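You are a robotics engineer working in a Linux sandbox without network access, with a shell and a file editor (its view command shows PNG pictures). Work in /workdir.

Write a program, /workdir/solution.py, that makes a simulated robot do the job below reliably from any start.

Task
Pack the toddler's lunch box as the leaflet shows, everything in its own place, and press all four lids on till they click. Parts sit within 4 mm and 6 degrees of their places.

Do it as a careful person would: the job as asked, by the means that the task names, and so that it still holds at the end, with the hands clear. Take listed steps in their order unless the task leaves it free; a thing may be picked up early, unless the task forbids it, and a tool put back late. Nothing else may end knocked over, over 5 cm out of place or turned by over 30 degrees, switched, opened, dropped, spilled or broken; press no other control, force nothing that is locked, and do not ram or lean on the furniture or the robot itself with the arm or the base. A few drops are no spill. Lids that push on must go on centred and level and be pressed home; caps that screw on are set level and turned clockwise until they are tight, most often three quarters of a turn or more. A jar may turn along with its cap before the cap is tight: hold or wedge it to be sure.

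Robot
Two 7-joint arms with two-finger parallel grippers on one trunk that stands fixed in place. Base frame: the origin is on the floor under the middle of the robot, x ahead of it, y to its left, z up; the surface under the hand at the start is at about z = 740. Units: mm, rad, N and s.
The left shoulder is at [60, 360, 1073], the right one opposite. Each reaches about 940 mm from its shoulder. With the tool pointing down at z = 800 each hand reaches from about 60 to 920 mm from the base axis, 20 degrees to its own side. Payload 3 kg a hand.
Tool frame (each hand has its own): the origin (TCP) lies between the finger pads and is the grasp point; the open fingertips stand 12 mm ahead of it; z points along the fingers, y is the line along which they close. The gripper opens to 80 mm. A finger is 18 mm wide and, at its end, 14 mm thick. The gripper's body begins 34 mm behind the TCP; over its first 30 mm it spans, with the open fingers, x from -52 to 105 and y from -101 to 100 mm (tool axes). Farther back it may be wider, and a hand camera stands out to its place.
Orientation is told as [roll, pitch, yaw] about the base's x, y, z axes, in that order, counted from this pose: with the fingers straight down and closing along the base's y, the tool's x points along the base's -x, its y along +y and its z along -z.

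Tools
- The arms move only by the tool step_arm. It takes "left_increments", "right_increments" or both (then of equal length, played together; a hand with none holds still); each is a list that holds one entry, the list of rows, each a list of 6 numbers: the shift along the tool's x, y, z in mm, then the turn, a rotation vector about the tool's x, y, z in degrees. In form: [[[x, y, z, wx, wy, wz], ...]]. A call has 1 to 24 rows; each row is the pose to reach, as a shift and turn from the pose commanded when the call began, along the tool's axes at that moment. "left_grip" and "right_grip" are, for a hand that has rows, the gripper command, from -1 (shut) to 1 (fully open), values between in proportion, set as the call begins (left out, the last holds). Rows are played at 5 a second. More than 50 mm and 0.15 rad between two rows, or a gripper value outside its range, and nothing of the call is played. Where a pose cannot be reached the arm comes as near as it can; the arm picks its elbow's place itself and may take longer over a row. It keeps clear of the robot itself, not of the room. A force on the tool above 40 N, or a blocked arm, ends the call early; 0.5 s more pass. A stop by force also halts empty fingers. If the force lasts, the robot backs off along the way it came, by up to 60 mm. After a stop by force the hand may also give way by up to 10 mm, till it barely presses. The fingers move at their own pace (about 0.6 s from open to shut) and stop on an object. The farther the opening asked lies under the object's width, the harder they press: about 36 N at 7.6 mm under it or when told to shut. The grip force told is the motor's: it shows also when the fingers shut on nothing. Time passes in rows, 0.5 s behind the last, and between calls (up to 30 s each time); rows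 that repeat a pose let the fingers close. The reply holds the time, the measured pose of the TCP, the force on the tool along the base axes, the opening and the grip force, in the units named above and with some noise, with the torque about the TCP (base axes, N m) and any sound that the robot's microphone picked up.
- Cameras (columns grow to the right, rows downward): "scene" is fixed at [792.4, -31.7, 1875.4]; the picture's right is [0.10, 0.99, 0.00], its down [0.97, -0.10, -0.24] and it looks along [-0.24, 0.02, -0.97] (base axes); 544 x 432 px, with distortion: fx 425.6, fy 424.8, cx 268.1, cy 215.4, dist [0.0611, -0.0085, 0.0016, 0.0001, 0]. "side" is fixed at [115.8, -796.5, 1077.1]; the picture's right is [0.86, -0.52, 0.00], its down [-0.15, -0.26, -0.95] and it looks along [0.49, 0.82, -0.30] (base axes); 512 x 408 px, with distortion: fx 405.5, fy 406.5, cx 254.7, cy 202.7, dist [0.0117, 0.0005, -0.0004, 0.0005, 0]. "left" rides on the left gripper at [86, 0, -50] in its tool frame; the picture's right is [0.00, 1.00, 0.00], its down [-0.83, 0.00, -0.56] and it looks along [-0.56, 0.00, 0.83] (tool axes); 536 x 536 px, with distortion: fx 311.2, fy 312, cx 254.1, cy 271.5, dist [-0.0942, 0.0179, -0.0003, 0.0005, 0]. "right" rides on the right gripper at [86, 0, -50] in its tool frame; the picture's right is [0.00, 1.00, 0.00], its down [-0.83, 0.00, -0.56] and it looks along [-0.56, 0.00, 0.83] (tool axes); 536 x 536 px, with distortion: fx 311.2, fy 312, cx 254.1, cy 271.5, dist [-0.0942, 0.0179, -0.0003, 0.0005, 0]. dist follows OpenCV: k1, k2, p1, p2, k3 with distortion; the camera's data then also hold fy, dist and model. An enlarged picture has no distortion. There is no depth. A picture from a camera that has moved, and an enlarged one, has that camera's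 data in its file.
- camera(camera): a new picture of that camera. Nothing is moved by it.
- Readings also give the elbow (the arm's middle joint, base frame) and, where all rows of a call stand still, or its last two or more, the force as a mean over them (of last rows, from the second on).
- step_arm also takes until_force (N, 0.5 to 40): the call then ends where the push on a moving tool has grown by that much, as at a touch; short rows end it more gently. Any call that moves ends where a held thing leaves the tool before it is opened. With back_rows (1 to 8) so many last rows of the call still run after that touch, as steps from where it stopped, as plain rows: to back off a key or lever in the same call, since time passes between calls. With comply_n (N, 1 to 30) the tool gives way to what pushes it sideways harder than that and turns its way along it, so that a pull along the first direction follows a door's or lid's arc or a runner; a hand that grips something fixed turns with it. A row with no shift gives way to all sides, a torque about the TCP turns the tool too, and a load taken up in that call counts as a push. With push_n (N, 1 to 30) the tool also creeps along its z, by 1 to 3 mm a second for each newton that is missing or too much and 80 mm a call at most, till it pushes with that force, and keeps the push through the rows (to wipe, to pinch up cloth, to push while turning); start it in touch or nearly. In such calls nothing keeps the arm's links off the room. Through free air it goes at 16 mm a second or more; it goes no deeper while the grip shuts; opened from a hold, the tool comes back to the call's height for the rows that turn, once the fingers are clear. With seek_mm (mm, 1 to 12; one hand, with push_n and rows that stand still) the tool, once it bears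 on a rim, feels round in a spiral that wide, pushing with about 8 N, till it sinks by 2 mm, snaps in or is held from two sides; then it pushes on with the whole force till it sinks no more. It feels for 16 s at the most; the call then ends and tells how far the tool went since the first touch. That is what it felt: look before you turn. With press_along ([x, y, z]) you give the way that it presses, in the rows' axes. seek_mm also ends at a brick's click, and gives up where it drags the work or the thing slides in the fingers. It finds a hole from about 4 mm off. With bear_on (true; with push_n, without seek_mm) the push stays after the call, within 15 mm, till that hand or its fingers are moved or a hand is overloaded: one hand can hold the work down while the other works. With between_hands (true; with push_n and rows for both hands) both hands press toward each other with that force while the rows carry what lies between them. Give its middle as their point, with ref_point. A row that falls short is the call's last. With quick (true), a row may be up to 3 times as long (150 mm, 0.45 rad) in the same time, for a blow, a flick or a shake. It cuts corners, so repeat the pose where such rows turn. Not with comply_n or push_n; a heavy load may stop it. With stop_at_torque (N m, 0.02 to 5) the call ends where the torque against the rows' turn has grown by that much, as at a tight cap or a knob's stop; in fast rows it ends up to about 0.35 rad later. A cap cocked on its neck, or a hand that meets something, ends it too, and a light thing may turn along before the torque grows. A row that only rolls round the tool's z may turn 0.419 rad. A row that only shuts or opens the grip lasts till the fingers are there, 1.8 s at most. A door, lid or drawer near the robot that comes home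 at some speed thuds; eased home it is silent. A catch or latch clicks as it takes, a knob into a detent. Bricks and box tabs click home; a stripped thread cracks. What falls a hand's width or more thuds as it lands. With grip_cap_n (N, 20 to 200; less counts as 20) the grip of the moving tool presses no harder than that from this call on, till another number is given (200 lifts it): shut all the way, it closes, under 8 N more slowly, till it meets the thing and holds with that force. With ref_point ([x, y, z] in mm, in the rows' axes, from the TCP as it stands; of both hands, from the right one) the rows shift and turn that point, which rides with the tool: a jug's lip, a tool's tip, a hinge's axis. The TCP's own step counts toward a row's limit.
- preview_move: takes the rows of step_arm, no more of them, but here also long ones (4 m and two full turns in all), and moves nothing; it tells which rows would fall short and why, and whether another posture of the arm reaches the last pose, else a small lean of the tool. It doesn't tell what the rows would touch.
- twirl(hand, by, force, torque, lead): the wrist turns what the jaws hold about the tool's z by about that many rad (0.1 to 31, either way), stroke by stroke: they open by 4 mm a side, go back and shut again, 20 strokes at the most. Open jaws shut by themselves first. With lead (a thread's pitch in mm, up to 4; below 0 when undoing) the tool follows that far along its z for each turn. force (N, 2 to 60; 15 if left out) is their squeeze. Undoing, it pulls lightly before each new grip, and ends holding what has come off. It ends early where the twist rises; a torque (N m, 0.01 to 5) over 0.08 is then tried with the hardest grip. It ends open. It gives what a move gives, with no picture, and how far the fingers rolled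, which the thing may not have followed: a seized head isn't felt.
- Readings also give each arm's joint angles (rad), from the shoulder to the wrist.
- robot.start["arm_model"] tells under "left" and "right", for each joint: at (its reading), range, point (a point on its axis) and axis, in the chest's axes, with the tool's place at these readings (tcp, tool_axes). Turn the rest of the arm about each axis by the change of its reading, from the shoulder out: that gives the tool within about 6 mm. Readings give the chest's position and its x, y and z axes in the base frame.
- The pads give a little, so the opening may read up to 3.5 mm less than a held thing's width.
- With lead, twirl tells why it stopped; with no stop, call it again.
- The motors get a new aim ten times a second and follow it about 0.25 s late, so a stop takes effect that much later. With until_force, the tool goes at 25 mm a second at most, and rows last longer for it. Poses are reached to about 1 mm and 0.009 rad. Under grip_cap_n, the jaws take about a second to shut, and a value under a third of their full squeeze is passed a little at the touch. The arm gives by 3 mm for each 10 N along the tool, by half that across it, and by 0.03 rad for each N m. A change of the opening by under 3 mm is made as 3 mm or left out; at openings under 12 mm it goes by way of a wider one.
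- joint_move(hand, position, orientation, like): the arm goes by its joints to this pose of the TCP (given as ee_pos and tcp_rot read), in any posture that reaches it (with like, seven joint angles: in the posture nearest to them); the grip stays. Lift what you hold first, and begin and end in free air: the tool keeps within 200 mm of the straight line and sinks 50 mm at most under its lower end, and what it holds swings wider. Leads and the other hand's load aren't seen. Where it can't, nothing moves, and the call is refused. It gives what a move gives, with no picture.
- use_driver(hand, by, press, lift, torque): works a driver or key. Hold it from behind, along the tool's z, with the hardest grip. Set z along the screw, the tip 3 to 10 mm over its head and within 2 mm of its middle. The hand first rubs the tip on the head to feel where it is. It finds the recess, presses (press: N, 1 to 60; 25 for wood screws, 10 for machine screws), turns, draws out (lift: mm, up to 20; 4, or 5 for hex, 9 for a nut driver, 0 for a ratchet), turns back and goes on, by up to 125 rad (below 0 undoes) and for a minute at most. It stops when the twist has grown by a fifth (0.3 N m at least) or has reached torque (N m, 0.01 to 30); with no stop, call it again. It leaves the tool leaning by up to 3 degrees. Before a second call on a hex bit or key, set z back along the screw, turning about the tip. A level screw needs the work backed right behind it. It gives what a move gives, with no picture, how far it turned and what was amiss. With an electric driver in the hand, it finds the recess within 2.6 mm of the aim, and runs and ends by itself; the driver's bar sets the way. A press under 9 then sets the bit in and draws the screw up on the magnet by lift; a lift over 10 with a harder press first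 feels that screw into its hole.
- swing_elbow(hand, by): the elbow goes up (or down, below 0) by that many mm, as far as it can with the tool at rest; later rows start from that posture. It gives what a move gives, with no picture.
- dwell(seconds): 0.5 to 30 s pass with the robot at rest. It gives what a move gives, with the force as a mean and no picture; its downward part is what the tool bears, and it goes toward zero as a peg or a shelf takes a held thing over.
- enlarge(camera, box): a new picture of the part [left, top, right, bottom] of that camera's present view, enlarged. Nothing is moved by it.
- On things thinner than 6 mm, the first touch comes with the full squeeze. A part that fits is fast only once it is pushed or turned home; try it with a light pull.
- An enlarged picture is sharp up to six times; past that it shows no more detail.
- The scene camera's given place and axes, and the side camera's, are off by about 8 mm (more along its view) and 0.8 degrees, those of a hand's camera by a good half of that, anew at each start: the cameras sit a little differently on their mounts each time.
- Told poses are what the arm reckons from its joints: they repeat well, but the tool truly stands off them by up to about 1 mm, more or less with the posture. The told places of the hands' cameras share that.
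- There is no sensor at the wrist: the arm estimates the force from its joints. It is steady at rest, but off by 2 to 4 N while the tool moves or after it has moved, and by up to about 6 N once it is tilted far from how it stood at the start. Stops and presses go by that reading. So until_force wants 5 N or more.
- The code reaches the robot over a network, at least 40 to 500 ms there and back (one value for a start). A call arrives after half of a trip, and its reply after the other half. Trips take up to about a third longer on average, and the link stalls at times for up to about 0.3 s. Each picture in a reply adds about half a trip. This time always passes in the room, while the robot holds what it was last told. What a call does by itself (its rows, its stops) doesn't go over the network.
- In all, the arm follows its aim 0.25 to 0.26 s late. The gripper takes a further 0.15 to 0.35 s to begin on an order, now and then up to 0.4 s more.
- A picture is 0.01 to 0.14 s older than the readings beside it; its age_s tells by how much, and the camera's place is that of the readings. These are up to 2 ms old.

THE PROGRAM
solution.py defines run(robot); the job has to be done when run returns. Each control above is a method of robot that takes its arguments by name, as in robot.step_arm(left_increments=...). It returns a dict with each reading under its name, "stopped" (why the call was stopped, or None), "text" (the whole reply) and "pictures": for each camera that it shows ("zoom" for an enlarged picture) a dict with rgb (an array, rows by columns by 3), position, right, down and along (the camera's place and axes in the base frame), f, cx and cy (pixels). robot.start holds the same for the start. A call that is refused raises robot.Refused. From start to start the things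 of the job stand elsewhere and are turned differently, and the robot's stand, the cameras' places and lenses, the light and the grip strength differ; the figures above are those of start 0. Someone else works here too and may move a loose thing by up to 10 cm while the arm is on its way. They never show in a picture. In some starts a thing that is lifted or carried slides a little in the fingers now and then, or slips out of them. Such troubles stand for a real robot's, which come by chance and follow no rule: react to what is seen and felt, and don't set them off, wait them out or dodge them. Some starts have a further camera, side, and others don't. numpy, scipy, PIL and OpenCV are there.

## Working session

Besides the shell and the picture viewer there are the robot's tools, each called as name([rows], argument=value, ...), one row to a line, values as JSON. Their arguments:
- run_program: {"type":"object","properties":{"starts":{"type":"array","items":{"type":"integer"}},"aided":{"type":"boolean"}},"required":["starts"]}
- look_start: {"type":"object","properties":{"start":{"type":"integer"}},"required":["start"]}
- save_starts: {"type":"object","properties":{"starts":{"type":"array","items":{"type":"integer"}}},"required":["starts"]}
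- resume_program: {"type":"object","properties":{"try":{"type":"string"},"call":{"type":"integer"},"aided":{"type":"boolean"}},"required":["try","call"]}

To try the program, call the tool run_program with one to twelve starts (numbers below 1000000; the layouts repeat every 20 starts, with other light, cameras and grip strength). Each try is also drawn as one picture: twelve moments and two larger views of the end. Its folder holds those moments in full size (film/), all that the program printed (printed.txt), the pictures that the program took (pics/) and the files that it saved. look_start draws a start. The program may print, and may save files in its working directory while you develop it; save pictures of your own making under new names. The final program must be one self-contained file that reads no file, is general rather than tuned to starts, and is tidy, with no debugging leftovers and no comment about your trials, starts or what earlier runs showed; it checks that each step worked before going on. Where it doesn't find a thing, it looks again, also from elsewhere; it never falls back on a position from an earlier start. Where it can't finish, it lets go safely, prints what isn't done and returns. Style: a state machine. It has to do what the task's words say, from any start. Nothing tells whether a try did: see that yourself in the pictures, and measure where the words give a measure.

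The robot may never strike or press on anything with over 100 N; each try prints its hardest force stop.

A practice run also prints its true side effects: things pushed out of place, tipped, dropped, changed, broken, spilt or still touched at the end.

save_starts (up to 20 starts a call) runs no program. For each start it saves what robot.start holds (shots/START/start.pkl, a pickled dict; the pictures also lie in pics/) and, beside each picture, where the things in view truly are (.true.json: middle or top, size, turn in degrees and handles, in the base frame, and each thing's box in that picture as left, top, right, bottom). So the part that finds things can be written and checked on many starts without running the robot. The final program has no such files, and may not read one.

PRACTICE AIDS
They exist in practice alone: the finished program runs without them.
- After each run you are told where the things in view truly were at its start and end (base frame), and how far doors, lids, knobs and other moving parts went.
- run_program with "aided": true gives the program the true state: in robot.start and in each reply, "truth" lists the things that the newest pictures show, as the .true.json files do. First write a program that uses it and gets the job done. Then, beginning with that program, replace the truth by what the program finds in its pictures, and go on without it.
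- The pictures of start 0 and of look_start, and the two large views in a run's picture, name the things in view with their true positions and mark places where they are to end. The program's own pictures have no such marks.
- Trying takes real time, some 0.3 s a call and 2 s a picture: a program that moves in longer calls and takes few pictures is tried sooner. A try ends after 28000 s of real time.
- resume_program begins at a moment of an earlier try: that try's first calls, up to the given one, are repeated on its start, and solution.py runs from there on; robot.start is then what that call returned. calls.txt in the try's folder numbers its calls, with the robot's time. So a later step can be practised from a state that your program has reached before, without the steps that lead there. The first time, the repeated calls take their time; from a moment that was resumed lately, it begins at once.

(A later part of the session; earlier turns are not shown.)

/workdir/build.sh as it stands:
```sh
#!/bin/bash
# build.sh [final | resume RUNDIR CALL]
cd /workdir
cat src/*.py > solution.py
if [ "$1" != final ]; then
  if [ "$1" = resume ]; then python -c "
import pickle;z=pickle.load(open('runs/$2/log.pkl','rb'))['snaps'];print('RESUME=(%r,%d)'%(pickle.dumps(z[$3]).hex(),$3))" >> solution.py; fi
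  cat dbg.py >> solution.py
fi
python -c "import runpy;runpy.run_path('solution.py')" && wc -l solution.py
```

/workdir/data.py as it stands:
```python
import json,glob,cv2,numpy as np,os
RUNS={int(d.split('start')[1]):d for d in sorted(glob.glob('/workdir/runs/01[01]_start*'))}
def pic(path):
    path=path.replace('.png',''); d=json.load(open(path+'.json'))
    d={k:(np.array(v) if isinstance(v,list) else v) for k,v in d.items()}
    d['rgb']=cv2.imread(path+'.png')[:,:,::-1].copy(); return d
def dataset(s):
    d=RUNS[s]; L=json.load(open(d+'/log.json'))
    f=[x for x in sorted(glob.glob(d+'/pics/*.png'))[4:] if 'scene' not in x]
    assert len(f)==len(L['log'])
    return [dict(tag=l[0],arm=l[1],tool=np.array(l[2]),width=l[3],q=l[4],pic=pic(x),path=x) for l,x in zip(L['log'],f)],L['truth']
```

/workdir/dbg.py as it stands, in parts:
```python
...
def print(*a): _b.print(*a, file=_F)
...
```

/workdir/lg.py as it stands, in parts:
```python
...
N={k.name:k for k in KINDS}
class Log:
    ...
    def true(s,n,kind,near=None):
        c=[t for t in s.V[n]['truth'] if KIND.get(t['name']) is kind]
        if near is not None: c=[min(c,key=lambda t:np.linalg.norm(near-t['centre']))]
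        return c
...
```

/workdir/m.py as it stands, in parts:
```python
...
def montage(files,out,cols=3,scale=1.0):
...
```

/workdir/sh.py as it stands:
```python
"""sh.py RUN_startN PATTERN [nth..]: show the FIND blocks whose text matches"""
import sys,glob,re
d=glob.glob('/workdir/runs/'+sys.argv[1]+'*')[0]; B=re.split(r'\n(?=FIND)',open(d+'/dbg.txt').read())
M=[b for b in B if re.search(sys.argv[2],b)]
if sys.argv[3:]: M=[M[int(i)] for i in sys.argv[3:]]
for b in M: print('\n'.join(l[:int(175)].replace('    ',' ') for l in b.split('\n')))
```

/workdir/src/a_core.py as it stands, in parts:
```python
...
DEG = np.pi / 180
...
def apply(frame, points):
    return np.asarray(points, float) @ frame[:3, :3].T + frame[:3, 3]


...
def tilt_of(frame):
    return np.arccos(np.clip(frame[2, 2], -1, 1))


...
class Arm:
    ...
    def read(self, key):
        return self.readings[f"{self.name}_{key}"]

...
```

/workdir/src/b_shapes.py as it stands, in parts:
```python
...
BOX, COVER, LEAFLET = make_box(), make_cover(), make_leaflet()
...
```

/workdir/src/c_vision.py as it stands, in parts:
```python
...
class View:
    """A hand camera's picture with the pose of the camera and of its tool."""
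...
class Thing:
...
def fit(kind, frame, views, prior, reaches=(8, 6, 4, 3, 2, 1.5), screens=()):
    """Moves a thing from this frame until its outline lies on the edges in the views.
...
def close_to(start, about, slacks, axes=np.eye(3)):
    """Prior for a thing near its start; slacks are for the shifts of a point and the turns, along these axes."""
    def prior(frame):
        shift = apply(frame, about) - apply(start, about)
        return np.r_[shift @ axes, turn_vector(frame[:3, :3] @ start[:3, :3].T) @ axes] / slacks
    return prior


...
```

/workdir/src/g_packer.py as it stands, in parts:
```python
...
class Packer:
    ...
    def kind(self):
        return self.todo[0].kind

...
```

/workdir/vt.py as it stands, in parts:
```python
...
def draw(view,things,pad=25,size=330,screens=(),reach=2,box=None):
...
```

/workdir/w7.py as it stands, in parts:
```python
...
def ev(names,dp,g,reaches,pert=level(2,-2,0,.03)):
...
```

```bash
cd /workdir; python sh.py 030_start68 'FIND orange pot|FIND pot lid' | head -50; ./build.sh
```

```text
FIND orange pot #99 t231 cpu0 j3 0.1 0.4
  plan right c10 at[ 462.3 -128.7  758.9] pick t0 c0 o69 l0.0 g(0,p0) place z793 fall10 
 relocate orange pot v102 s0.98 n114 d[-0.5  0.6  0.1] a0.1 err[-0.2 -1.1  0. ] y0.0 t0/0
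 close_in orange pot v104 s1.00 n113 d[-0.2  0.1  0. ] a0.2 err[-0.4 -1.   0. ] y0.0 t0/0
 grasp #107 w48.5/26.5
 load_in_hand orange pot v110 s0.81 n99 d[-0.2 -0.1  0.9] a0.1 err[-0.9 -1.8 -0.2] y0.0 t0/0
 load_in_hand orange pot v110 s0.80 n98 d[-0.2 -0.2  4. ] a0.5 err[-1.  -1.9 -0.1] y0.0 t0/0
 follow_box lunch box v110 s0.95 n181 d[-2.1 -2.   0.1] a0.2 err[-0.4 -1.  -0.5] y0.4 t0/0
 lower #114 d[-0.2 -0.  -0.2] w48.5/26.1
 follow_box lunch box v118 s1.00 n196 d[ 0.4 -0.1  0.1] a0.0 err[ 0.  -1.1 -0.6] y0.4 t0/0
 measure orange pot v118 s0.90 n111 d[3.3 4.1 0. ] a0.8 err[-0.  -1.4  0. ] y0.0 t0/0
 CHECK off[3.5 4.  0. ] TRUE-err[-3.7 -4.6  0. ] y0.0 t0/0
  NUDGE check
 follow_box lunch box v124 s0.99 n193 d[0.1 0.1 0.4] a0.0 err[ 0.1 -1.  -0.3] y0.4 t0/0
 measure orange pot v124 s0.69 n111 d[-3.2 -4.   0. ] a0.9 err[-0.1 -1.3  0. ] y0.0 t0/0
 CHECK off[0.1 0.2 0. ] TRUE-err[-0.7 -0.6  0. ] y0.0 t0/0
FIND pot lid #170 t369 cpu4 j3 0.4 0.3
  plan left c1 at[ 345.  -144.3  745.6] pick t0 c1 o76 l0.0 g(0,p0) place z793 fall0 
 relocate pot lid v173 s0.99 n187 d[ 2.1  2.5 -0.2] a0.2 err[1.1 1.1 0.4] y0.0 t0/0
 close_in pot lid v175 s0.96 n188 d[0.  0.2 0.1] a0.1 err[1.1 1.3 0.5] y0.0 t0/0
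 grasp #178 w55.7/26.6
 load_in_hand pot lid v181 s0.84 n171 d[ 0.7 -0.3  0.5] a0.4 err[ 0.7  0.9 -0. ] y0.0 t1/0
 load_in_hand pot lid v181 s0.74 n173 d[ 0.7 -0.4 -0.4] a11.7 err[ 0.7  0.8 -3.9] y0.0 t12/0
 follow_box lunch box v181 s1.00 n36 d[ 1.8  1.2 -0.1] a0.2 err[ 1.6  0.  -0.7] y0.3 t0/0
 lower #185 d[-0.3  0.  -0.2] w55.7/26.4
  #190 l [547.8   9.5 799.8] F[-0.2 -1.2  0.3] w0.0/21.1 row 9 (left hand): the force on the tool changed by as much as w ['heard: snap']
  #191 l [549.6   8.1 799.5] F[-2.9  0.9 26.7] w0.0/21.2  
 follow_box lunch box v194 s0.99 n114 d[0.  0.8 0. ] a0.1 err[ 1.7  0.9 -0.6] y0.4 t0/0
 measure pot lid v194 s1.00 n171 d[ 0.5 -0.5 -0. ] a0.3 err[0.9 1.  0.1] y0.0 t0/0
 CHECK off[ 0.5 -0.4  0. ] TRUE-err[-1.7  0.4  0.1] y0.0 t0/0
1964 solution.py
```

run_program(starts=[133,71,75,79,78,80,83,84], aided=true)

```text
start 133: the program ran to its end; ended at 976 s after 437 calls; force stops 0; side effects: none; picture: runs/031_start133/film.png
truly, at the start (base frame, mm): lunch box middle [652.0, -42.0, 768.0], turned 96.0 degrees; long divider middle [796.0, 240.0, 764.0], turned -90.0 degrees; short divider middle [724.0, 240.0, 764.0], turned -90.0 degrees; short divider middle [760.0, 240.0, 764.0], turned -90.0 degrees; purple snack pot middle [649.0, -536.0, 759.0], turned -51.0 degrees; green snack pot middle [633.0, -436.0, 759.0], turned -86.0 degrees; orange snack pot middle [593.0, -220.0, 759.0], turned -71.0 degrees; sandwich square middle [464.0, 144.0, 751.0], turned 123.0 degrees; rice cake middle [474.0, 271.0, 748.0], turned -57.0 degrees; sandwich square middle [575.0, 365.0, 759.0], turned 22.0 degrees; rice cake middle [667.0, 466.0, 748.0], turned -82.0 degrees; mini muffin middle [866.0, 205.0, 760.0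], turned 31.0 degrees; ice pack middle [851.0, 9.0, 763.0], turned 88.0 degrees; chunky spoon middle [495.0, -2.0, 748.0], turned -94.0 degrees; chunky fork middle [486.0, -129.0, 748.0], turned -146.0 degrees; snack pot lid middle [589.0, -320.0, 745.0], turned 0.0 degrees
truly, at the end (base frame, mm): lunch box middle [660.0, -42.0, 768.0], turned 96.0 degrees; long divider middle [680.0, -55.0, 762.0], turned -84.0 degrees; short divider middle [677.0, -21.0, 762.0], turned 6.0 degrees; short divider middle [684.0, -89.0, 762.0], turned 6.0 degrees; purple snack pot middle [654.0, -126.0, 763.0], turned -15.0 degrees; green snack pot middle [646.0, -59.0, 763.0], turned -50.0 degrees; orange snack pot middle [639.0, 11.0, 763.0], turned -50.0 degrees; sandwich square middle [720.0, -119.0, 755.0], turned 96.0 degrees; rice cake middle [705.0, 16.0, 768.0], turned -51.0 degrees; sandwich square middle [719.0, -120.0, 777.0], turned -84.0 degrees; rice cake middle [705.0, 17.0, 752.0], turned -16.0 degrees; mini muffin middle [714.0, -52.0, 764.0], turned 69.0 degrees; ice pack middle [669.0, 62.0, 767.0], turned -175.0 degrees; chunky spoon middle [601.0, -109.0, 752.0], turned 97.0 degrees; chunky fork middle [588.0, 9.0, 752.0], turned 97.0 degrees; snack pot lid middle [654.0, -126.0, 782.0], turned 30.0 degrees

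start 71: the program ran to its end; ended at 756 s after 409 calls; force stops 0; side effects: none; picture: runs/031_start71/film.png
truly, at the start (base frame, mm): lunch box middle [649.0, -92.0, 768.0], turned -90.0 degrees; long divider middle [827.0, 202.0, 764.0], turned -91.0 degrees; short divider middle [755.0, 203.0, 764.0], turned -91.0 degrees; short divider middle [791.0, 202.0, 764.0], turned -91.0 degrees; purple snack pot middle [546.0, -547.0, 759.0], turned 98.0 degrees; green snack pot middle [703.0, -273.0, 759.0], turned -24.0 degrees; orange snack pot middle [583.0, -262.0, 759.0], turned 112.0 degrees; sandwich square middle [484.0, 309.0, 757.0], turned -53.0 degrees; rice cake middle [492.0, 189.0, 756.0], turned -142.0 degrees; sandwich square middle [617.0, 384.0, 751.0], turned -129.0 degrees; rice cake middle [507.0, 108.0, 758.0], turned -90.0 degrees; mini muffin middle [648.0, 209.0, 770.0], turned -148.0 degrees; ice pack middle [821.0, -122.0, 763.0], turned -111.0 degrees; chunky spoon middle [481.0, -62.0, 748.0], turned 65.0 degrees; chunky fork middle [499.0, -217.0, 748.0], turned -95.0 degrees; snack pot lid middle [673.0, -444.0, 745.0], turned 169.0 degrees
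truly, at the end (base frame, mm): lunch box middle [659.0, -92.0, 768.0], turned -90.0 degrees; long divider middle [641.0, -77.0, 762.0], turned -91.0 degrees; short divider middle [641.0, -112.0, 762.0], turned 0.0 degrees; short divider middle [642.0, -43.0, 762.0], turned 0.0 degrees; purple snack pot middle [676.0, -7.0, 763.0], turned 142.0 degrees; green snack pot middle [675.0, -77.0, 763.0], turned -10.0 degrees; orange snack pot middle [676.0, -146.0, 763.0], turned 113.0 degrees; sandwich square middle [608.0, -8.0, 777.0], turned -90.0 degrees; rice cake middle [607.0, -146.0, 768.0], turned -171.0 degrees; sandwich square middle [608.0, -9.0, 755.0], turned 180.0 degrees; rice cake middle [607.0, -146.0, 752.0], turned -15.0 degrees; mini muffin middle [608.0, -78.0, 764.0], turned -117.0 degrees; ice pack middle [641.0, -196.0, 767.0], turned 180.0 degrees; chunky spoon middle [726.0, -34.0, 752.0], turned -90.0 degrees; chunky fork middle [723.0, -152.0, 752.0], turned -91.0 degrees; snack pot lid middle [676.0, -7.0, 782.0], turned -145.0 degrees

start 75: the program ran to its end; ended at 1179 s after 615 calls; force stops 0; side effects: none; picture: runs/031_start75/film.png
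truly, at the start (base frame, mm): lunch box middle [604.0, -123.0, 768.0], turned -88.0 degrees; long divider middle [801.0, 189.0, 764.0], turned -87.0 degrees; short divider middle [729.0, 185.0, 764.0], turned -87.0 degrees; short divider middle [765.0, 187.0, 764.0], turned -87.0 degrees; purple snack pot middle [531.0, -322.0, 759.0], turned 168.0 degrees; green snack pot middle [546.0, -445.0, 759.0], turned -158.0 degrees; orange snack pot middle [761.0, -137.0, 759.0], turned 88.0 degrees; sandwich square middle [476.0, 130.0, 761.0], turned -161.0 degrees; rice cake middle [578.0, 52.0, 748.0], turned 176.0 degrees; sandwich square middle [583.0, 372.0, 757.0], turned 179.0 degrees; rice cake middle [534.0, 246.0, 758.0], turned 132.0 degrees; mini muffin middle [425.0, 211.0, 760.0], turned 167.0 degrees; ice pack middle [753.0, 11.0, 763.0], turned 78.0 degrees; chunky spoon middle [444.0, -16.0, 748.0], turned 125.0 degrees; chunky fork middle [440.0, -172.0, 748.0], turned 65.0 degrees; snack pot lid middle [448.0, -303.0, 745.0], turned -91.0 degrees
truly, at the end (base frame, mm): lunch box middle [605.0, -124.0, 768.0], turned -88.0 degrees; long divider middle [587.0, -110.0, 762.0], turned -88.0 degrees; short divider middle [588.0, -145.0, 762.0], turned -178.0 degrees; short divider middle [587.0, -75.0, 762.0], turned 2.0 degrees; purple snack pot middle [618.0, -40.0, 763.0], turned -160.0 degrees; green snack pot middle [620.0, -108.0, 763.0], turned -127.0 degrees; orange snack pot middle [624.0, -176.0, 763.0], turned 96.0 degrees; sandwich square middle [552.0, -42.0, 755.0], turned -178.0 degrees; sandwich square middle [551.0, -41.0, 777.0], turned -178.0 degrees; rice cake middle [556.0, -181.0, 768.0], turned 44.0 degrees; mini muffin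 middle [554.0, -111.0, 764.0], turned 64.0 degrees; ice pack middle [719.0, 18.0, 750.0], turned 83.0 degrees; chunky spoon middle [669.0, -63.0, 752.0], turned -89.0 degrees; chunky fork middle [674.0, -180.0, 752.0], turned -89.0 degrees; snack pot lid middle [620.0, -108.0, 781.0], turned -76.0 degrees; snack pot lid middle [618.0, -40.0, 782.0], turned -53.0 degrees

start 79: the program ran to its end; ended at 949 s after 429 calls; force stops 0; side effects: none; picture: runs/031_start79/film.png
truly, at the start (base frame, mm): lunch box middle [595.0, -150.0, 768.0], turned -90.0 degrees; long divider middle [746.0, 140.0, 764.0], turned -90.0 degrees; short divider middle [674.0, 140.0, 764.0], turned -90.0 degrees; short divider middle [710.0, 140.0, 764.0], turned -90.0 degrees; purple snack pot middle [579.0, -541.0, 759.0], turned 129.0 degrees; green snack pot middle [466.0, -569.0, 759.0], turned -62.0 degrees; orange snack pot middle [526.0, -330.0, 759.0], turned -22.0 degrees; sandwich square middle [521.0, 23.0, 761.0], turned -177.0 degrees; rice cake middle [510.0, 319.0, 748.0], turned 31.0 degrees; sandwich square middle [630.0, 294.0, 756.0], turned 28.0 degrees; rice cake middle [395.0, 101.0, 748.0], turned 62.0 degrees; mini muffin middle [854.0, 239.0, 760.0], turned -93.0 degrees; ice pack middle [735.0, -111.0, 763.0], turned -105.0 degrees; chunky spoon middle [441.0, -66.0, 748.0], turned 63.0 degrees; chunky fork middle [434.0, -210.0, 748.0], turned 2.0 degrees; snack pot lid middle [432.0, -322.0, 745.0], turned 28.0 degrees
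truly, at the end (base frame, mm): lunch box middle [599.0, -148.0, 768.0], turned -90.0 degrees; long divider middle [581.0, -134.0, 762.0], turned -90.0 degrees; short divider middle [581.0, -168.0, 762.0], turned -180.0 degrees; short divider middle [581.0, -100.0, 762.0], turned 0.0 degrees; purple snack pot middle [616.0, -66.0, 763.0], turned 175.0 degrees; green snack pot middle [614.0, -135.0, 763.0], turned -3.0 degrees; orange snack pot middle [616.0, -203.0, 763.0], turned -7.0 degrees; sandwich square middle [549.0, -65.0, 755.0], turned -180.0 degrees; rice cake middle [548.0, -203.0, 768.0], turned -59.0 degrees; sandwich square middle [547.0, -65.0, 777.0], turned -1.0 degrees; rice cake middle [547.0, -203.0, 752.0], turned -13.0 degrees; mini muffin middle [547.0, -135.0, 764.0], turned 146.0 degrees; ice pack middle [580.0, -251.0, 767.0], turned 180.0 degrees; chunky spoon middle [666.0, -90.0, 752.0], turned -90.0 degrees; chunky fork middle [664.0, -208.0, 752.0], turned -90.0 degrees; snack pot lid middle [616.0, -66.0, 782.0], turned 59.0 degrees

start 78: the program ran to its end; ended at 819 s after 448 calls; force stops 0; side effects: none; picture: runs/031_start78/film.png
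truly, at the start (base frame, mm): lunch box middle [685.0, -11.0, 768.0], turned -87.0 degrees; long divider middle [850.0, 298.0, 764.0], turned -91.0 degrees; short divider middle [778.0, 300.0, 764.0], turned -91.0 degrees; short divider middle [814.0, 299.0, 764.0], turned -91.0 degrees; purple snack pot middle [724.0, -193.0, 759.0], turned 63.0 degrees; green snack pot middle [613.0, -459.0, 759.0], turned 19.0 degrees; orange snack pot middle [839.0, -191.0, 759.0], turned 159.0 degrees; sandwich square middle [568.0, 495.0, 751.0], turned 117.0 degrees; rice cake middle [675.0, 229.0, 758.0], turned 162.0 degrees; sandwich square middle [799.0, 501.0, 751.0], turned 124.0 degrees; rice cake middle [708.0, 349.0, 758.0], turned 134.0 degrees; mini muffin middle [938.0, 281.0, 760.0], turned 136.0 degrees; ice pack middle [847.0, 122.0, 763.0], turned -110.0 degrees; chunky spoon middle [556.0, 79.0, 748.0], turned -80.0 degrees; chunky fork middle [532.0, -67.0, 748.0], turned -65.0 degrees; snack pot lid middle [696.0, -282.0, 745.0], turned -84.0 degrees
truly, at the end (base frame, mm): lunch box middle [690.0, -13.0, 768.0], turned -87.0 degrees; long divider middle [671.0, 1.0, 762.0], turned -87.0 degrees; short divider middle [673.0, -33.0, 762.0], turned 3.0 degrees; short divider middle [670.0, 36.0, 762.0], turned 3.0 degrees; purple snack pot middle [700.0, 74.0, 763.0], turned 73.0 degrees; green snack pot middle [704.0, 4.0, 763.0], turned 67.0 degrees; orange snack pot middle [708.0, -64.0, 763.0], turned 163.0 degrees; sandwich square middle [634.0, 69.0, 777.0], turned 93.0 degrees; rice cake middle [641.0, -70.0, 768.0], turned -150.0 degrees; sandwich square middle [635.0, 69.0, 755.0], turned 93.0 degrees; rice cake middle [641.0, -70.0, 752.0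], turned 166.0 degrees; mini muffin middle [637.0, 0.0, 764.0], turned -55.0 degrees; ice pack middle [676.0, -118.0, 767.0], turned 4.0 degrees; chunky spoon middle [752.0, 50.0, 752.0], turned -88.0 degrees; chunky fork middle [759.0, -67.0, 752.0], turned -87.0 degrees; snack pot lid middle [700.0, 74.0, 781.0], turned -54.0 degrees

start 80: the program ran to its end; ended at 885 s after 473 calls; force stops 0; side effects: none; picture: runs/031_start80/film.png
truly, at the start (base frame, mm): lunch box middle [645.0, 50.0, 768.0], turned -90.0 degrees; long divider middle [792.0, 333.0, 764.0], turned -90.0 degrees; short divider middle [720.0, 332.0, 764.0], turned -90.0 degrees; short divider middle [756.0, 332.0, 764.0], turned -90.0 degrees; purple snack pot middle [623.0, -435.0, 759.0], turned -27.0 degrees; green snack pot middle [502.0, -125.0, 759.0], turned -134.0 degrees; orange snack pot middle [596.0, -131.0, 759.0], turned 84.0 degrees; sandwich square middle [634.0, 326.0, 761.0], turned 79.0 degrees; rice cake middle [474.0, 323.0, 748.0], turned 4.0 degrees; sandwich square middle [820.0, 151.0, 751.0], turned -89.0 degrees; rice cake middle [937.0, 374.0, 748.0], turned -171.0 degrees; mini muffin middle [636.0, 508.0, 765.0], turned 100.0 degrees; ice pack middle [828.0, 42.0, 763.0], turned 57.0 degrees; chunky spoon middle [485.0, 190.0, 748.0], turned -11.0 degrees; chunky fork middle [498.0, 59.0, 748.0], turned 54.0 degrees; snack pot lid middle [518.0, -432.0, 745.0], turned -78.0 degrees
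truly, at the end (base frame, mm): lunch box middle [648.0, 51.0, 768.0], turned -90.0 degrees; long divider middle [631.0, 66.0, 762.0], turned -90.0 degrees; short divider middle [631.0, 31.0, 762.0], turned 0.0 degrees; short divider middle [631.0, 100.0, 762.0], turned 0.0 degrees; purple snack pot middle [665.0, 135.0, 763.0], turned 33.0 degrees; green snack pot middle [663.0, 66.0, 763.0], turned -133.0 degrees; orange snack pot middle [665.0, -3.0, 763.0], turned 85.0 degrees; sandwich square middle [597.0, 134.0, 755.0], turned 0.0 degrees; rice cake middle [597.0, -4.0, 752.0], turned 18.0 degrees; sandwich square middle [597.0, 135.0, 777.0], turned -90.0 degrees; rice cake middle [597.0, -3.0, 768.0], turned 143.0 degrees; mini muffin middle [599.0, 64.0, 764.0], turned 160.0 degrees; ice pack middle [630.0, -53.0, 767.0], turned -180.0 degrees; chunky spoon middle [715.0, 109.0, 752.0], turned -90.0 degrees; chunky fork middle [715.0, -8.0, 752.0], turned -91.0 degrees; snack pot lid middle [664.0, 66.0, 782.0], turned -33.0 degrees

start 83: the program ran to its end; ended at 508 s after 274 calls; force stops 0; side effects: none; picture: runs/031_start83/film.png
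truly, at the start (base frame, mm): lunch box middle [645.0, -50.0, 768.0], turned -90.0 degrees; long divider middle [845.0, 220.0, 764.0], turned -89.0 degrees; short divider middle [773.0, 218.0, 764.0], turned -89.0 degrees; short divider middle [809.0, 219.0, 764.0], turned -89.0 degrees; purple snack pot middle [508.0, -259.0, 759.0], turned -78.0 degrees; green snack pot middle [559.0, -379.0, 759.0], turned -61.0 degrees; orange snack pot middle [597.0, -272.0, 759.0], turned -96.0 degrees; sandwich square middle [605.0, 449.0, 751.0], turned 128.0 degrees; rice cake middle [491.0, 172.0, 754.0], turned 69.0 degrees; sandwich square middle [488.0, 98.0, 756.0], turned -172.0 degrees; rice cake middle [593.0, 257.0, 758.0], turned 103.0 degrees; mini muffin middle [472.0, 272.0, 762.0], turned 46.0 degrees; ice pack middle [825.0, 57.0, 763.0], turned -2.0 degrees; chunky spoon middle [482.0, -19.0, 748.0], turned -40.0 degrees; chunky fork middle [513.0, -135.0, 748.0], turned -85.0 degrees; snack pot lid middle [818.0, -102.0, 745.0], turned -143.0 degrees
truly, at the end (base frame, mm): lunch box middle [646.0, -50.0, 768.0], turned -90.0 degrees; long divider middle [628.0, -35.0, 762.0], turned -90.0 degrees; short divider middle [628.0, -69.0, 762.0], turned 0.0 degrees; short divider middle [628.0, 0.0, 762.0], turned 0.0 degrees; purple snack pot middle [662.0, 35.0, 763.0], turned -63.0 degrees; green snack pot middle [662.0, -35.0, 763.0], turned -31.0 degrees; orange snack pot middle [662.0, -104.0, 763.0], turned -81.0 degrees; sandwich square middle [605.0, 449.0, 751.0], turned 128.0 degrees; rice cake middle [490.0, 172.0, 754.0], turned 69.0 degrees; sandwich square middle [488.0, 98.0, 756.0], turned -172.0 degrees; rice cake middle [625.0,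 311.0, 758.0], turned 98.0 degrees; mini muffin middle [581.0, 179.0, 770.0], turned -48.0 degrees; ice pack middle [825.0, 57.0, 763.0], turned -2.0 degrees; chunky spoon middle [482.0, -19.0, 748.0], turned -40.0 degrees; chunky fork middle [513.0, -135.0, 748.0], turned -85.0 degrees; snack pot lid middle [662.0, 35.0, 781.0], turned 127.0 degrees

start 84: the program ran to its end; ended at 743 s after 415 calls; force stops 0; side effects: none; picture: runs/031_start84/film.png
truly, at the start (base frame, mm): lunch box middle [644.0, 8.0, 768.0], turned -94.0 degrees; long divider middle [791.0, 269.0, 764.0], turned -93.0 degrees; short divider middle [719.0, 273.0, 764.0], turned -93.0 degrees; short divider middle [755.0, 271.0, 764.0], turned -93.0 degrees; purple snack pot middle [604.0, -299.0, 759.0], turned 125.0 degrees; green snack pot middle [614.0, -403.0, 759.0], turned -75.0 degrees; orange snack pot middle [573.0, -190.0, 759.0], turned 66.0 degrees; sandwich square middle [497.0, 367.0, 760.0], turned -69.0 degrees; rice cake middle [596.0, 237.0, 758.0], turned -46.0 degrees; sandwich square middle [481.0, 250.0, 756.0], turned -66.0 degrees; rice cake middle [689.0, 455.0, 748.0], turned -180.0 degrees; mini muffin middle [895.0, 303.0, 760.0], turned 145.0 degrees; ice pack middle [830.0, 32.0, 763.0], turned -66.0 degrees; chunky spoon middle [466.0, 90.0, 748.0], turned -95.0 degrees; chunky fork middle [504.0, -35.0, 748.0], turned -82.0 degrees; snack pot lid middle [480.0, -173.0, 745.0], turned 179.0 degrees
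truly, at the end (base frame, mm): lunch box middle [648.0, 9.0, 768.0], turned -94.0 degrees; long divider middle [631.0, 25.0, 762.0], turned -94.0 degrees; short divider middle [629.0, -10.0, 762.0], turned -4.0 degrees; short divider middle [633.0, 59.0, 762.0], turned -4.0 degrees; purple snack pot middle [670.0, 92.0, 763.0], turned 166.0 degrees; green snack pot middle [664.0, 23.0, 763.0], turned -49.0 degrees; orange snack pot middle [660.0, -47.0, 763.0], turned 77.0 degrees; sandwich square middle [604.0, 96.0, 777.0], turned 176.0 degrees; rice cake middle [592.0, -42.0, 752.0], turned -156.0 degrees; sandwich square middle [602.0, 95.0, 755.0], turned 175.0 degrees; rice cake middle [592.0, -42.0, 768.0], turned -154.0 degrees; mini muffin middle [598.0, 27.0, 764.0], turned 141.0 degrees; ice pack middle [623.0, -93.0, 767.0], turned -4.0 degrees; chunky spoon middle [718.0, 63.0, 752.0], turned -94.0 degrees; chunky fork middle [710.0, -55.0, 752.0], turned -95.0 degrees; snack pot lid middle [664.0, 23.0, 782.0], turned 179.0 degrees
```

```bash
cd /workdir; python rep.py 031
```

```text
== 031_start71 ['END #409 t756 cpu43']
  muffin: the left hand was stopped on its way: stopped in row 11 (left hand): the held thing left the tool; the commanded pose is n
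  box lid: off[4.8 0.9 0. ]
== 031_start75 ['END #615 t1178 cpu59']
  orange pot: it did not come up with the hand
  SEEK [(array([ 755. , -133.5,  758.9]), 's1.00', False, 'err[-1.   0.5 -0.1] y0.0 t0/0')] find
  NUDGE check
  spoon: it is not under the hand
  spoon: the right hand was stopped on its way: stopped in row 8 (right hand): the held thing left the tool; the commanded pose is n
  SEEK [(array([493.9,  16.3, 747.7]), 's0.82', False, 'err[-1.1  0.3 -0.3] y0.8 t0/180')] find
  spoon: off[-1.1 -0.8  0. ] TRUE-err[ 0.4  0.  -0.2] y1.0 t0/180
  ice pack: it did not come up with the hand
  SEEK [(array([718.2,  18.6, 749.3]), 's0.97', True, 'err[-0.8  0.6 -0.7] y-0.4 t89/90')] find
  ice pack: there is none that a hand can take
  Not done: ice pack, box lid
== 031_start78 ['END #448 t819 cpu43']
  short divider: off[ 3.1 -0.1  0. ] TRUE-err[0.1 0.1 0. ] y1.0 t0/0
  short divider: off[ 3.2 -0.1  0. ] TRUE-err[-0.5 -0.   0. ] y0.0 t0/0
  purple pot: it is not under the hand
  NUDGE check
  muffin: via [620.  300.  749.7]
  ice pack: off[ 2.7 -1.3  0. ] TRUE-err[ 1.4  2.2 -0.2] y0.0 t0/0
  NUDGE check
  ice pack: off[-2.7 -0.2  0. ] TRUE-err[ 3.4  1.2 -0.2] y-1.0 t0/0
  NUDGE check
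  box lid: off[5.  2.4 0. ]
== 031_start79 ['END #429 t949 cpu45']
  short divider: off[3.6 0.2 0. ] TRUE-err[-1.  0.  0.] y0.0 t0/0
  short divider: off[ 2.8 -0.2  0. ] TRUE-err[-1.  0.  0.] y0.0 t0/0
  pot lid: off[ 2.  -0.9  0. ] TRUE-err[-2.5  1.5  0.1] y0.0 t0/0
  rice cake: via [560.  100.  749.6]
== 031_start80 ['END #473 t885 cpu47']
  short divider: it does not go down into its place
  short divider: off[ 3.2 -0.3  0. ] TRUE-err[-1.  0.  0.] y0.0 t0/0
  pot lid: off[2.9 2.6 0. ] TRUE-
  NUDGE check
  muffin: off[ 4.8 -3.1  0. ] TRUE-err[-5.5  2.5  0.7] y0.0 t0/0
  NUDGE check
  rice cake: via [600.  340.  750.1]
  fork: off[3.  0.2 0. ] TRUE-err[-3.5 -0.8 -0.2] y0.0 t0/0
  NUDGE check
  ice pack: off[ 0.  -2.8  0. ] TRUE-err[ 0.   3.  -0.2] y0.0 t0/0
  NUDGE check
  box lid: off[1.7 2.3 0. ]
== 031_start83 ['END #274 t508 cpu38']
  NUDGE check
  muffin: via [580.  180.  749.6]
  muffin: its place is out of reach
  Not done: muffin, rice cake, sandwich, rice cake, sandwich, fork, spoon, ice pack, box lid
== 031_start84 ['END #415 t743 cpu43']
  NUDGE check
  spoon: off[-2.9 -0.2  0. ] TRUE-err[ 2.4 -1.  -0.2] y1.0 t0/0
  NUDGE check
  box lid: off[2.  2.5 0. ]
== 031_start133 ['END #437 t976 cpu45']
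  muffin: off[-3.7  2.2  0. ] TRUE-err[-3.3  2.   0.7] y0.0 t0/0
  NUDGE check
  rice cake: it is not under the hand
  spoon: off[-4.1  0.7  0. ] TRUE-err[-5.   1.6 -0.2] y1.0 t0/0
  NUDGE check
  box lid: off[-2.4 -1.9  0. ]
```

```bash
cd /workdir; python sh.py 031_start75 'FIND spoon|FIND ice' 1 2 3 | head -60; echo =====; python sh.py 031_start83 'FIND muffin' | head -50
```

```text
FIND spoon #383 t740 cpu42 j3 0.3 0.2
  plan right c70 at[443.5 -15.6 747.8] pick t8 c9 o35 l0.0 g(-1,p8) place z810 fall48 
 relocate spoon v385 s0.02 n75 d[-0.9  2.4 -0. ] a0.6 err[ -6.4 -64.3  -0.3] y-0.2 t0/0
  plan right c54 at[449.1  51.6 747.8] pick t0 c7 o35 l0.0 g(-16,p0) place z809 fall47 
 relocate spoon v387 s0.90 n76 d[-0.7  1.4  5.4] a8.3 err[-0.6  2.   5.1] y-1.1 t8/0
 close_in spoon v389 s0.90 n75 d[-0.2 -0.2 -0.1] a0.4 err[-0.8  1.8  5. ] y-0.6 t8/0
 grasp #392 w17.3/28.9
  #394 r [516.   14.5 828.2] F[-0.6  0.4  0.2] w9.3/0.0 row 8 (right hand): the held thing left the tool; the commanded  
spoon: the right hand was stopped on its way: stopped in row 8 (right hand): the held thing left the tool; the commanded pose is now the measured one
RECOVER spoon #394 t759 cpu44 j3 0.3 0.1
 follow_box lunch box v402 s1.00 n81 d[ 0.4 -0.  -0. ] a0.0 err[ 0.4  0.3 -0.7] y-0.2 t0/0
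  SEEK [(array([493.9,  16.3, 747.7]), 's0.82', False, 'err[-1.1  0.3 -0.3] y0.8 t0/180')] find
FIND spoon #404 t776 cpu46 j3 0.3 0.5
  plan right c77 at[493.9  16.3 747.7] pick t6 c27 o30 l2.4 g(-34,p0) place z809 fall47 
 relocate spoon v406 s0.93 n75 d[-0.4  0.1  0.1] a0.6 err[-1.5  0.3 -0.2] y0.2 t0/180
 close_in spoon v408 s0.95 n75 d[-0.1  0.3  0.1] a0.1 err[-1.6  0.7 -0.1] y0.1 t0/180
 grasp #411 w17.3/24.9
 load_in_hand spoon v414 s0.86 n67 d[-1.5  0.  -0. ] a0.1 err[-1.4  0.1  0. ] y-0.1 t0/174
 load_in_hand spoon v414 s0.89 n67 d[-1.3  0.1  3. ] a0.5 err[-1.2  0.2  0. ] y-0.5 t0/174
 follow_box lunch box v414 s0.98 n53 d[-1.1  0.1 -0. ] a0.1 err[-0.7  0.4 -0.7] y-0.3 t0/0
 lower #418 d[0.4 0.1 0.3] w17.3/25.3
 follow_box lunch box v422 s1.00 n114 d[-0.  -0.4  0.1] a0.1 err[-0.7  0.  -0.6] y-0.2 t0/0
 measure spoon v422 s0.63 n68 d[-1.1 -0.9 -0.1] a2.0 err[-1.2 -1.  -5. ] y-1.2 t0/180
 CHECK off[-1.1 -0.8  0. ] TRUE-err[ 0.4  0.  -0.2] y1.0 t0/180
FIND ice pack #422 t811 cpu47 j3 0.3 0.3
  plan right c20 at[753.   11.5 762.9] pick t0 c0 o39 l0.0 g(0,p0) place z809 fall19 
 relocate ice pack v424 s1.00 n89 d[-0.8  0.2 -0.1] a0.2 err[-0.8  0.7 -0.3] y-0.5 t0/0
 close_in ice pack v426 s1.00 n89 d[ 0.1  0.  -0.1] a0.1 err[-0.7  0.8 -0.3] y-0.4 t0/0
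 grasp #429 w19.5/29.6
  #430 r [753.7  12.  845.8] F[ 0.1 -1.4  0.7] w11.5/0.0 row 6 (right hand): the held thing left the tool; the commanded  
ice pack: it did not come up with the hand
RECOVER ice pack #434 t830 cpu48 j3 0.3 0.2
  SEEK [(array([718.2,  18.6, 749.3]), 's0.97', True, 'err[-0.8  0.6 -0.7] y-0.4 t89/90')] find
=====
FIND muffin #229 t436 cpu34 j3 0.3 0.4
  plan left c103 at[471.  270.8 762.8] pick t3 c4 o69 l0.0 g(7,p72) place z785 fall0 VIA [580.  180.  749.6]
 relocate muffin v232 s0.77 n119 d[-0.7  0.9  0.3] a10.7 err[-1.7 -0.2  1.1] y0.0 t75/76
 close_in muffin v234 s0.72 n102 d[ 0.1  0.1 -0.3] a0.3 err[-1.6 -0.1  0.8] y0.0 t75/76
 grasp #238 w45.1/1.5
 load_in_hand muffin v241 s0.58 n69 d[-1.4  0.3 -0.9] a0.2 err[-1.8  0.7  0.8] y0.0 t24/25
 load_in_hand muffin v241 s0.88 n71 d[-0.7 -0.3  1.2] a6.1 err[-1.1  0.1 -0.2] y0.0 t30/25
muffin: its place is out of reach
RECOVER muffin #241 t462 cpu36 j3 0.0 0.0
 load_in_hand muffin v244 s0.62 n69 d[-1.3  0.1 -0.9] a0.2 err[-1.6  0.3  0.5] y0.0 t24/25
 load_in_hand muffin v244 s0.88 n71 d[-0.7 -0.5  1.4] a6.0 err[-1.  -0.3 -0.3] y0.0 t30/25
muffin: its place is out of reach
RECOVER muffin #244 t465 cpu36 j3 0.0 0.0
 load_in_hand muffin v247 s0.61 n69 d[-1.3  0.3 -0.9] a0.2 err[-1.8  0.4  0.7] y0.0 t24/25
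 load_in_hand muffin v247 s0.90 n71 d[-0.7 -0.4  1.4] a6.2 err[-1.2 -0.3 -0.1] y0.0 t30/25
muffin: its place is out of reach
RECOVER muffin #247 t468 cpu36 j3 0.0 0.0
 load_in_hand muffin v249 s0.62 n69 d[-1.4  0.2 -0.8] a0.2 err[-1.9  0.4  0.6] y0.0 t24/25
 load_in_hand muffin v249 s0.88 n71 d[-0.7 -0.4  1.3] a6.1 err[-1.2 -0.3 -0.3] y0.0 t30/25
muffin: its place is out of reach
RECOVER muffin #249 t471 cpu36 j3 0.0 0.0
 load_in_hand muffin v252 s0.59 n69 d[-1.5  0.3 -0.7] a0.2 err[-2.   0.5  0.8] y0.0 t24/25
 load_in_hand muffin v252 s0.92 n71 d[-0.7 -0.5  1.2] a6.3 err[-1.2 -0.3 -0.3] y0.0 t30/25
muffin: its place is out of reach
RECOVER muffin #252 t474 cpu36 j3 0.0 0.0
 load_in_hand muffin v254 s0.56 n69 d[-1.2  0.4 -0.7] a0.3 err[-1.9  0.6  1.1] y0.0 t24/25
 load_in_hand muffin v254 s0.93 n71 d[-0.3 -0.6  0.8] a6.2 err[-0.9 -0.3 -0.4] y0.0 t30/25
muffin: its place is out of reach
RECOVER muffin #254 t477 cpu37 j3 0.0 0.0
 load_in_hand muffin v258 s0.55 n69 d[-1.4  0.3 -0.8] a0.3 err[-1.9  0.5  1.9] y0.0 t24/25
 load_in_hand muffin v258 s0.88 n71 d[-0.6 -0.5  0.9] a5.9 err[-1.1 -0.3  0.6] y0.0 t30/25
muffin: its place is out of reach
RECOVER muffin #258 t481 cpu37 j3 0.0 0.0
 load_in_hand muffin v260 s0.53 n67 d[-1.9  0.5 -0.7] a0.5 err[-2.1  0.7  1.7] y0.0 t24/25
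 load_in_hand muffin v260 s0.89 n71 d[-1.  -0.3  0.9] a6.0 err[-1.2 -0.2  0.2] y0.0 t30/25
muffin: its place is out of reach
RECOVER muffin #260 t484 cpu37 j3 0.0 0.0
 load_in_hand muffin v263 s0.58 n68 d[-1.6  0.5 -0.8] a0.3 err[-2.1  0.7  1.4] y0.0 t24/25
 load_in_hand muffin v263 s0.89 n71 d[-0.8 -0.2  1. ] a6.0 err[-1.2 -0.1  0.2] y0.0 t30/25
muffin: its place is out of reach
RECOVER muffin #263 t487 cpu37 j3 0.0 0.0
 load_in_hand muffin v265 s0.59 n67 d[-1.7  0.2 -0.8] a0.3 err[-2.1  0.4  1.3] y0.0 t24/25
 load_in_hand muffin v265 s0.89 n71 d[-1.  -0.5  1.3] a5.9 err[-1.4 -0.3  0.3] y0.0 t30/25
muffin: its place is out of reach
RECOVER muffin #265 t490 cpu37 j3 0.0 0.0
 load_in_hand muffin v268 s0.59 n67 d[-1.6  0.3 -0.8] a0.3 err[-1.7  0.8  1.3] y0.0 t24/25
 load_in_hand muffin v268 s0.90 n71 d[-0.8 -0.4  1.2] a6.2 err[-0.9  0.1  0.4] y0.0 t30/25
muffin: its place is out of reach
  #271 l [582.8 175.5 777.7] F[-0.9 -1.2 -1.8] w45.1/1.1 row 16 (left hand): the force on the tool changed by as much as  
Not done: muffin, rice cake, sandwich, rice cake, sandwich, fork, spoon, ice pack, box lid
```

```bash
cd /workdir; cat > w11.py <<'E'
from lg import *
for d in sorted(glob.glob('runs/0[23]*_start*')):
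    if not os.path.exists(d+'/log.pkl'): continue
    try: L=Log(d[5:])
    except Exception as e: continue
    if len(L.V)<40: continue
    out=[]; seen=set()
    for who,k,f0,f1,s,vs in L.fits:
        if who=='load_in_hand' and vs[-1] not in seen and vs[-1] in L.V:
            seen.add(vs[-1]); kind=N[k]; m=apply(f0,kind.middle); T=L.true(vs[-1],kind)
            if not T: continue
            t=min(T,key=lambda t:np.linalg.norm(m-t['centre'])); e=np.array(t['centre'])-m
            if np.linalg.norm(e[:2])<15 and (e[2]<-1.5 or abs(t['tilt']-tilt_of(f0)/DEG)>5): out.append('%s dz%.1f t%d'%(k,e[2],t['tilt']))
    n=open(d+'/dbg.txt').read().count('SEEK')
    if out or n: print(d[5:],n,out)
E
python w11.py
```

```text
020_start49 0 ['fork dz0.1 t6']
020_start59 0 ['spoon dz-0.2 t6']
023_start58 1 []
023_start60 2 ['sandwich dz-5.9 t1']
023_start63 0 ['muffin dz-1.8 t25']
026_start62 0 ['long divider dz1.0 t9']
026_start77 3 []
026_start85 0 ['rice cake dz-0.0 t7']
029_start66 1 ['muffin dz-2.1 t72', 'muffin dz-2.1 t84']
029_start67 0 ['spoon dz-0.1 t6']
029_start68 1 []
029_start69 1 ['short divider dz-1.9 t3']
029_start72 1 ['short divider dz-3.7 t5', 'fork dz0.4 t6']
029_start82 0 ['short divider dz-3.5 t4', 'muffin dz-1.6 t1']
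029_start93 1 []
031_start133 0 ['long divider dz-2.2 t0', 'short divider dz-2.0 t3', 'sandwich dz-1.5 t1']
031_start71 0 ['short divider dz-3.8 t5']
031_start75 3 ['spoon dz-0.0 t174']
031_start83 0 ['muffin dz-1.6 t25', 'muffin dz-1.5 t25', 'muffin dz-1.6 t25', 'muffin dz-1.7 t25', 'muffin dz-2.6 t25', 'muffin dz-2.3 t25', 'muffin dz-2.2 t25', 'muffin dz-2.0 t25', 'muffin dz-2.1 t25']
031_start84 0 ['long divider dz-2.4 t0', 'sandwich dz-4.2 t3']
```

```bash
cd /workdir; python sh.py 031_start80 'FIND short' 0 1 | head -36; echo =====; python sh.py 031_start78 'FIND ice' | head -30
```

```text
FIND short divider #55 t133 cpu28 j3 0.4 0.2
  plan left c2 at[720.7 333.2 764.1] pick t0 c1 o23 l0.0 g(-19,p0) place z776 fall0 
 relocate short divider v57 s0.99 n82 d[-0.7  0.  -0.1] a0.1 err[-0.1  1.3  0. ] y0.5 t0/0
 close_in short divider v59 s0.63 n82 d[ 0.2  0.1 -0. ] a0.2 err[ 0.1  1.4 -0. ] y0.3 t0/0
 grasp #62 w3.2/38.9
 load_in_hand short divider v65 s0.85 n50 d[0.7 0.8 0.1] a0.1 err[-1.7  1.1  0.7] y-0.1 t0/0
 load_in_hand short divider v65 s0.87 n49 d[0.7 1.  3.6] a0.5 err[-1.6  1.2  1.1] y-0.0 t1/0
 follow_box lunch box v65 s0.95 n139 d[ 0.3 -0.2 -0.1] a0.1 err[ 0.2  1.3 -0.8] y-0.0 t0/0
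 lower #69 d[ 0.5 -0.3  0.2] w3.2/39.1
  #74 l [627.4  36.3 792.3] F[-1.9  1.6 -1.5] w0.0/28.7 row 10 (left hand): the force on the tool changed by as much as  
 follow_box lunch box v77 s1.00 n203 d[ 0.7 -0.5 -0.2] a0.1 err[-0.2  0.7 -0.9] y-0.1 t0/0
 measure short divider v77 s0.90 n71 d[2.4 0.2 0. ] a0.2 err[1.2 0.9 0. ] y-0.0 t0/0
 CHECK off[2.4 0.2 0. ] TRUE-err[-1.  0.  0.] y0.0 t0/0
FIND short divider #77 t174 cpu29 j3 0.0 0.2
  plan left c2 at[756.9 333.2 764.2] pick t0 c1 o23 l0.0 g(-19,p0) place z776 fall0 
 relocate short divider v79 s0.98 n82 d[-1.5  0.6 -0.2] a0.0 err[-0.6  1.8 -0. ] y0.4 t0/0
 close_in short divider v81 s0.92 n82 d[ 0.4  0.4 -0. ] a0.2 err[-0.2  2.2 -0. ] y0.3 t0/0
 grasp #84 w3.2/39.4
 load_in_hand short divider v87 s0.80 n50 d[1.3 0.6 0.2] a0.1 err[-1.   0.9 -0.2] y0.5 t0/0
 load_in_hand short divider v87 s0.86 n50 d[0.9 0.8 4.1] a0.3 err[-1.4  1.1  0.7] y0.6 t0/0
 follow_box lunch box v87 s0.94 n123 d[ 0.4 -0.2 -0.3] a0.0 err[ 0.2  0.5 -0.9] y-0.1 t0/0
  #90 l [608.2  97.5 802.2] F[-0.9  0.6 -1.3] w3.2/38.9 row 10 (left hand): the force on the tool changed by as much as  
short divider: it does not go down into its place
RECOVER short divider #90 t198 cpu29 j3 0.0 0.2
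 load_in_hand short divider v93 s0.86 n48 d[ 0.1 -0.   0.2] a0.2 err[ 0.2  2.  -0. ] y-0.2 t0/0
 load_in_hand short divider v93 s0.85 n48 d[ 0.2 -0.1  3.5] a0.8 err[0.3 2.  0.3] y-0.1 t1/0
 lower #97 d[ 0.4 -0.5  0.3] w3.2/38.7
=====
FIND ice pack #395 t717 cpu42 j3 0.1 0.2
  plan left c48 at[846.9 122.9 762.7] pick t9 c27 o39 l0.0 g(0,p0) place z809 fall19 
 relocate ice pack v397 s1.00 n89 d[-1.1 -0.3  0.1] a0.0 err[-1.3  0.6 -0.2] y-0.6 t0/0
 close_in ice pack v399 s0.99 n90 d[-0.3 -0.1 -0. ] a0.1 err[-1.6  0.5 -0.3] y-0.6 t0/0
 grasp #402 w19.8/32.0
 load_in_hand ice pack v405 s0.89 n74 d[-1.  -0.5 -0.4] a3.1 err[-0.7  0.1  0.6] y-0.4 t3/3
 follow_box lunch box v405 s1.00 n88 d[ 0.7 -0.1  0.1] a0.0 err[-0.5  0.1 -0.5] y0.5 t0/0
 lower #409 d[-0.1 -0.   0.6] w19.8/31.8
 follow_box lunch box v413 s1.00 n207 d[-0.2 -3.9  0.1] a0.2 err[-0.7  0.2 -0.6] y-0.3 t0/0
 measure ice pack v413 s0.67 n89 d[ 2.8 -1.1 -0.1] a0.6 err[ 2.9  1.4 -0.3] y-0.8 t0/0
 CHECK off[ 2.7 -1.3  0. ] TRUE-err[ 1.4  2.2 -0.2] y0.0 t0/0
  NUDGE check
 follow_box lunch box v419 s1.00 n103 d[-0.5 -0.2  0. ] a0.0 err[-1.2 -0.  -0.6] y-0.2 t0/0
 measure ice pack v419 s0.98 n50 d[-5.5  0.8 -0.1] a1.3 err[-1.   1.  -0.3] y-0.4 t0/0
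 CHECK off[-2.7 -0.2  0. ] TRUE-err[ 3.4  1.2 -0.2] y-1.0 t0/0
  NUDGE check
 follow_box lunch box v425 s1.00 n102 d[ 0.1 -0.1  0.1] a0.0 err[-1.1 -0.1 -0.6] y-0.2 t0/0
 measure ice pack v425 s0.96 n50 d[ 2.1 -0.3 -0.1] a0.3 err[-0.7  0.6 -0.3] y0.3 t0/0
 CHECK off[-0.7 -0.6  0. ] TRUE-err[ 1.4  1.2 -0.2] y0.0 t0/0
```

```bash
cd /workdir; sed -i 's/02\[369\]/0[23][3691]/' w6.py; python w6.py; python - <<'E'
from w7 import *
for dp,g in ((0,1),(0,.8),(2,1),(4,1),(4,.8),(4,.6)): ev(['ice pack'],dp,g,(8,5,4,3.5)); ev(['ice pack'],dp,g,(8,5,3,2,1.5))
ims=[]
for d,k,f0,s,va,scr,T,B,bf in cases:
    if k=='ice pack':
        kind=N[k]; v=View(*va); sc=[Thing(N[a],f) for a,f in scr]
        r=fit(kind,f0,[v],close_to(f0,kind.middle,(5,5,.5,.005,.005,.1)),(8,5,3,2,1.5),sc)
        e=apply(r.frame,kind.middle)-T[0]['centre']-(apply(bf,BOX.middle)-B[0]['centre'])
        if np.linalg.norm(e[:2])>1.3: ims.append(draw(v,[r],size=400,screens=sc)); print(d,e)
montage(ims[:6],'a.png',3)
E
```

```text
ice pack   d0.0 g1.00 score min [0.5, 0.56, 0.61] med 0.88 n32 err med 0.8 top [1.9 2.1 2.3] yaw 1.4
ice pack   d0.0 g1.00 score min [0.54, 0.56, 0.69] med 0.89 n32 err med 0.8 top [2.2 2.3 2.8] yaw 1.5
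ice pack   d0.0 g0.80 score min [0.47, 0.49, 0.57] med 0.90 n32 err med 0.8 top [1.6 2.1 3.6] yaw 1.6
ice pack   d0.0 g0.80 score min [0.48, 0.5, 0.56] med 0.88 n32 err med 0.7 top [1.4 2.2 3.8] yaw 1.3
ice pack   d2.0 g1.00 score min [0.56, 0.56, 0.57] med 0.68 n32 err med 0.9 top [1.7 2.  2.1] yaw 1.4
ice pack   d2.0 g1.00 score min [0.52, 0.56, 0.56] med 0.68 n32 err med 0.8 top [2.  2.  2.1] yaw 1.4
ice pack   d4.0 g1.00 score min [0.39, 0.53, 0.55] med 0.72 n32 err med 0.8 top [1.9 2.  2.3] yaw 1.4
ice pack   d4.0 g1.00 score min [0.54, 0.56, 0.57] med 0.74 n32 err med 0.8 top [2.2 2.3 2.8] yaw 1.9
ice pack   d4.0 g0.80 score min [0.47, 0.48, 0.57] med 0.67 n32 err med 0.9 top [1.9 2.1 2.1] yaw 1.7
ice pack   d4.0 g0.80 score min [0.48, 0.5, 0.56] med 0.70 n32 err med 0.9 top [1.6 2.  2.2] yaw 1.4
ice pack   d4.0 g0.60 score min [0.31, 0.39, 0.42] med 0.62 n32 err med 1.0 top [1.7 1.7 1.8] yaw 4.0
ice pack   d4.0 g0.60 score min [0.29, 0.35, 0.45] med 0.62 n32 err med 0.8 top [1.6 1.7 1.7] yaw 4.1
023_start63 [-0.6  2.8  0.4]
023_start64 [0.2 2.  0.5]
026_start74 [0.7 2.2 0.6]
026_start76 [0.2 2.1 0.7]
026_start85 [1.2 1.  0.4]
031_start84 [1.3 0.7 0.4]
```

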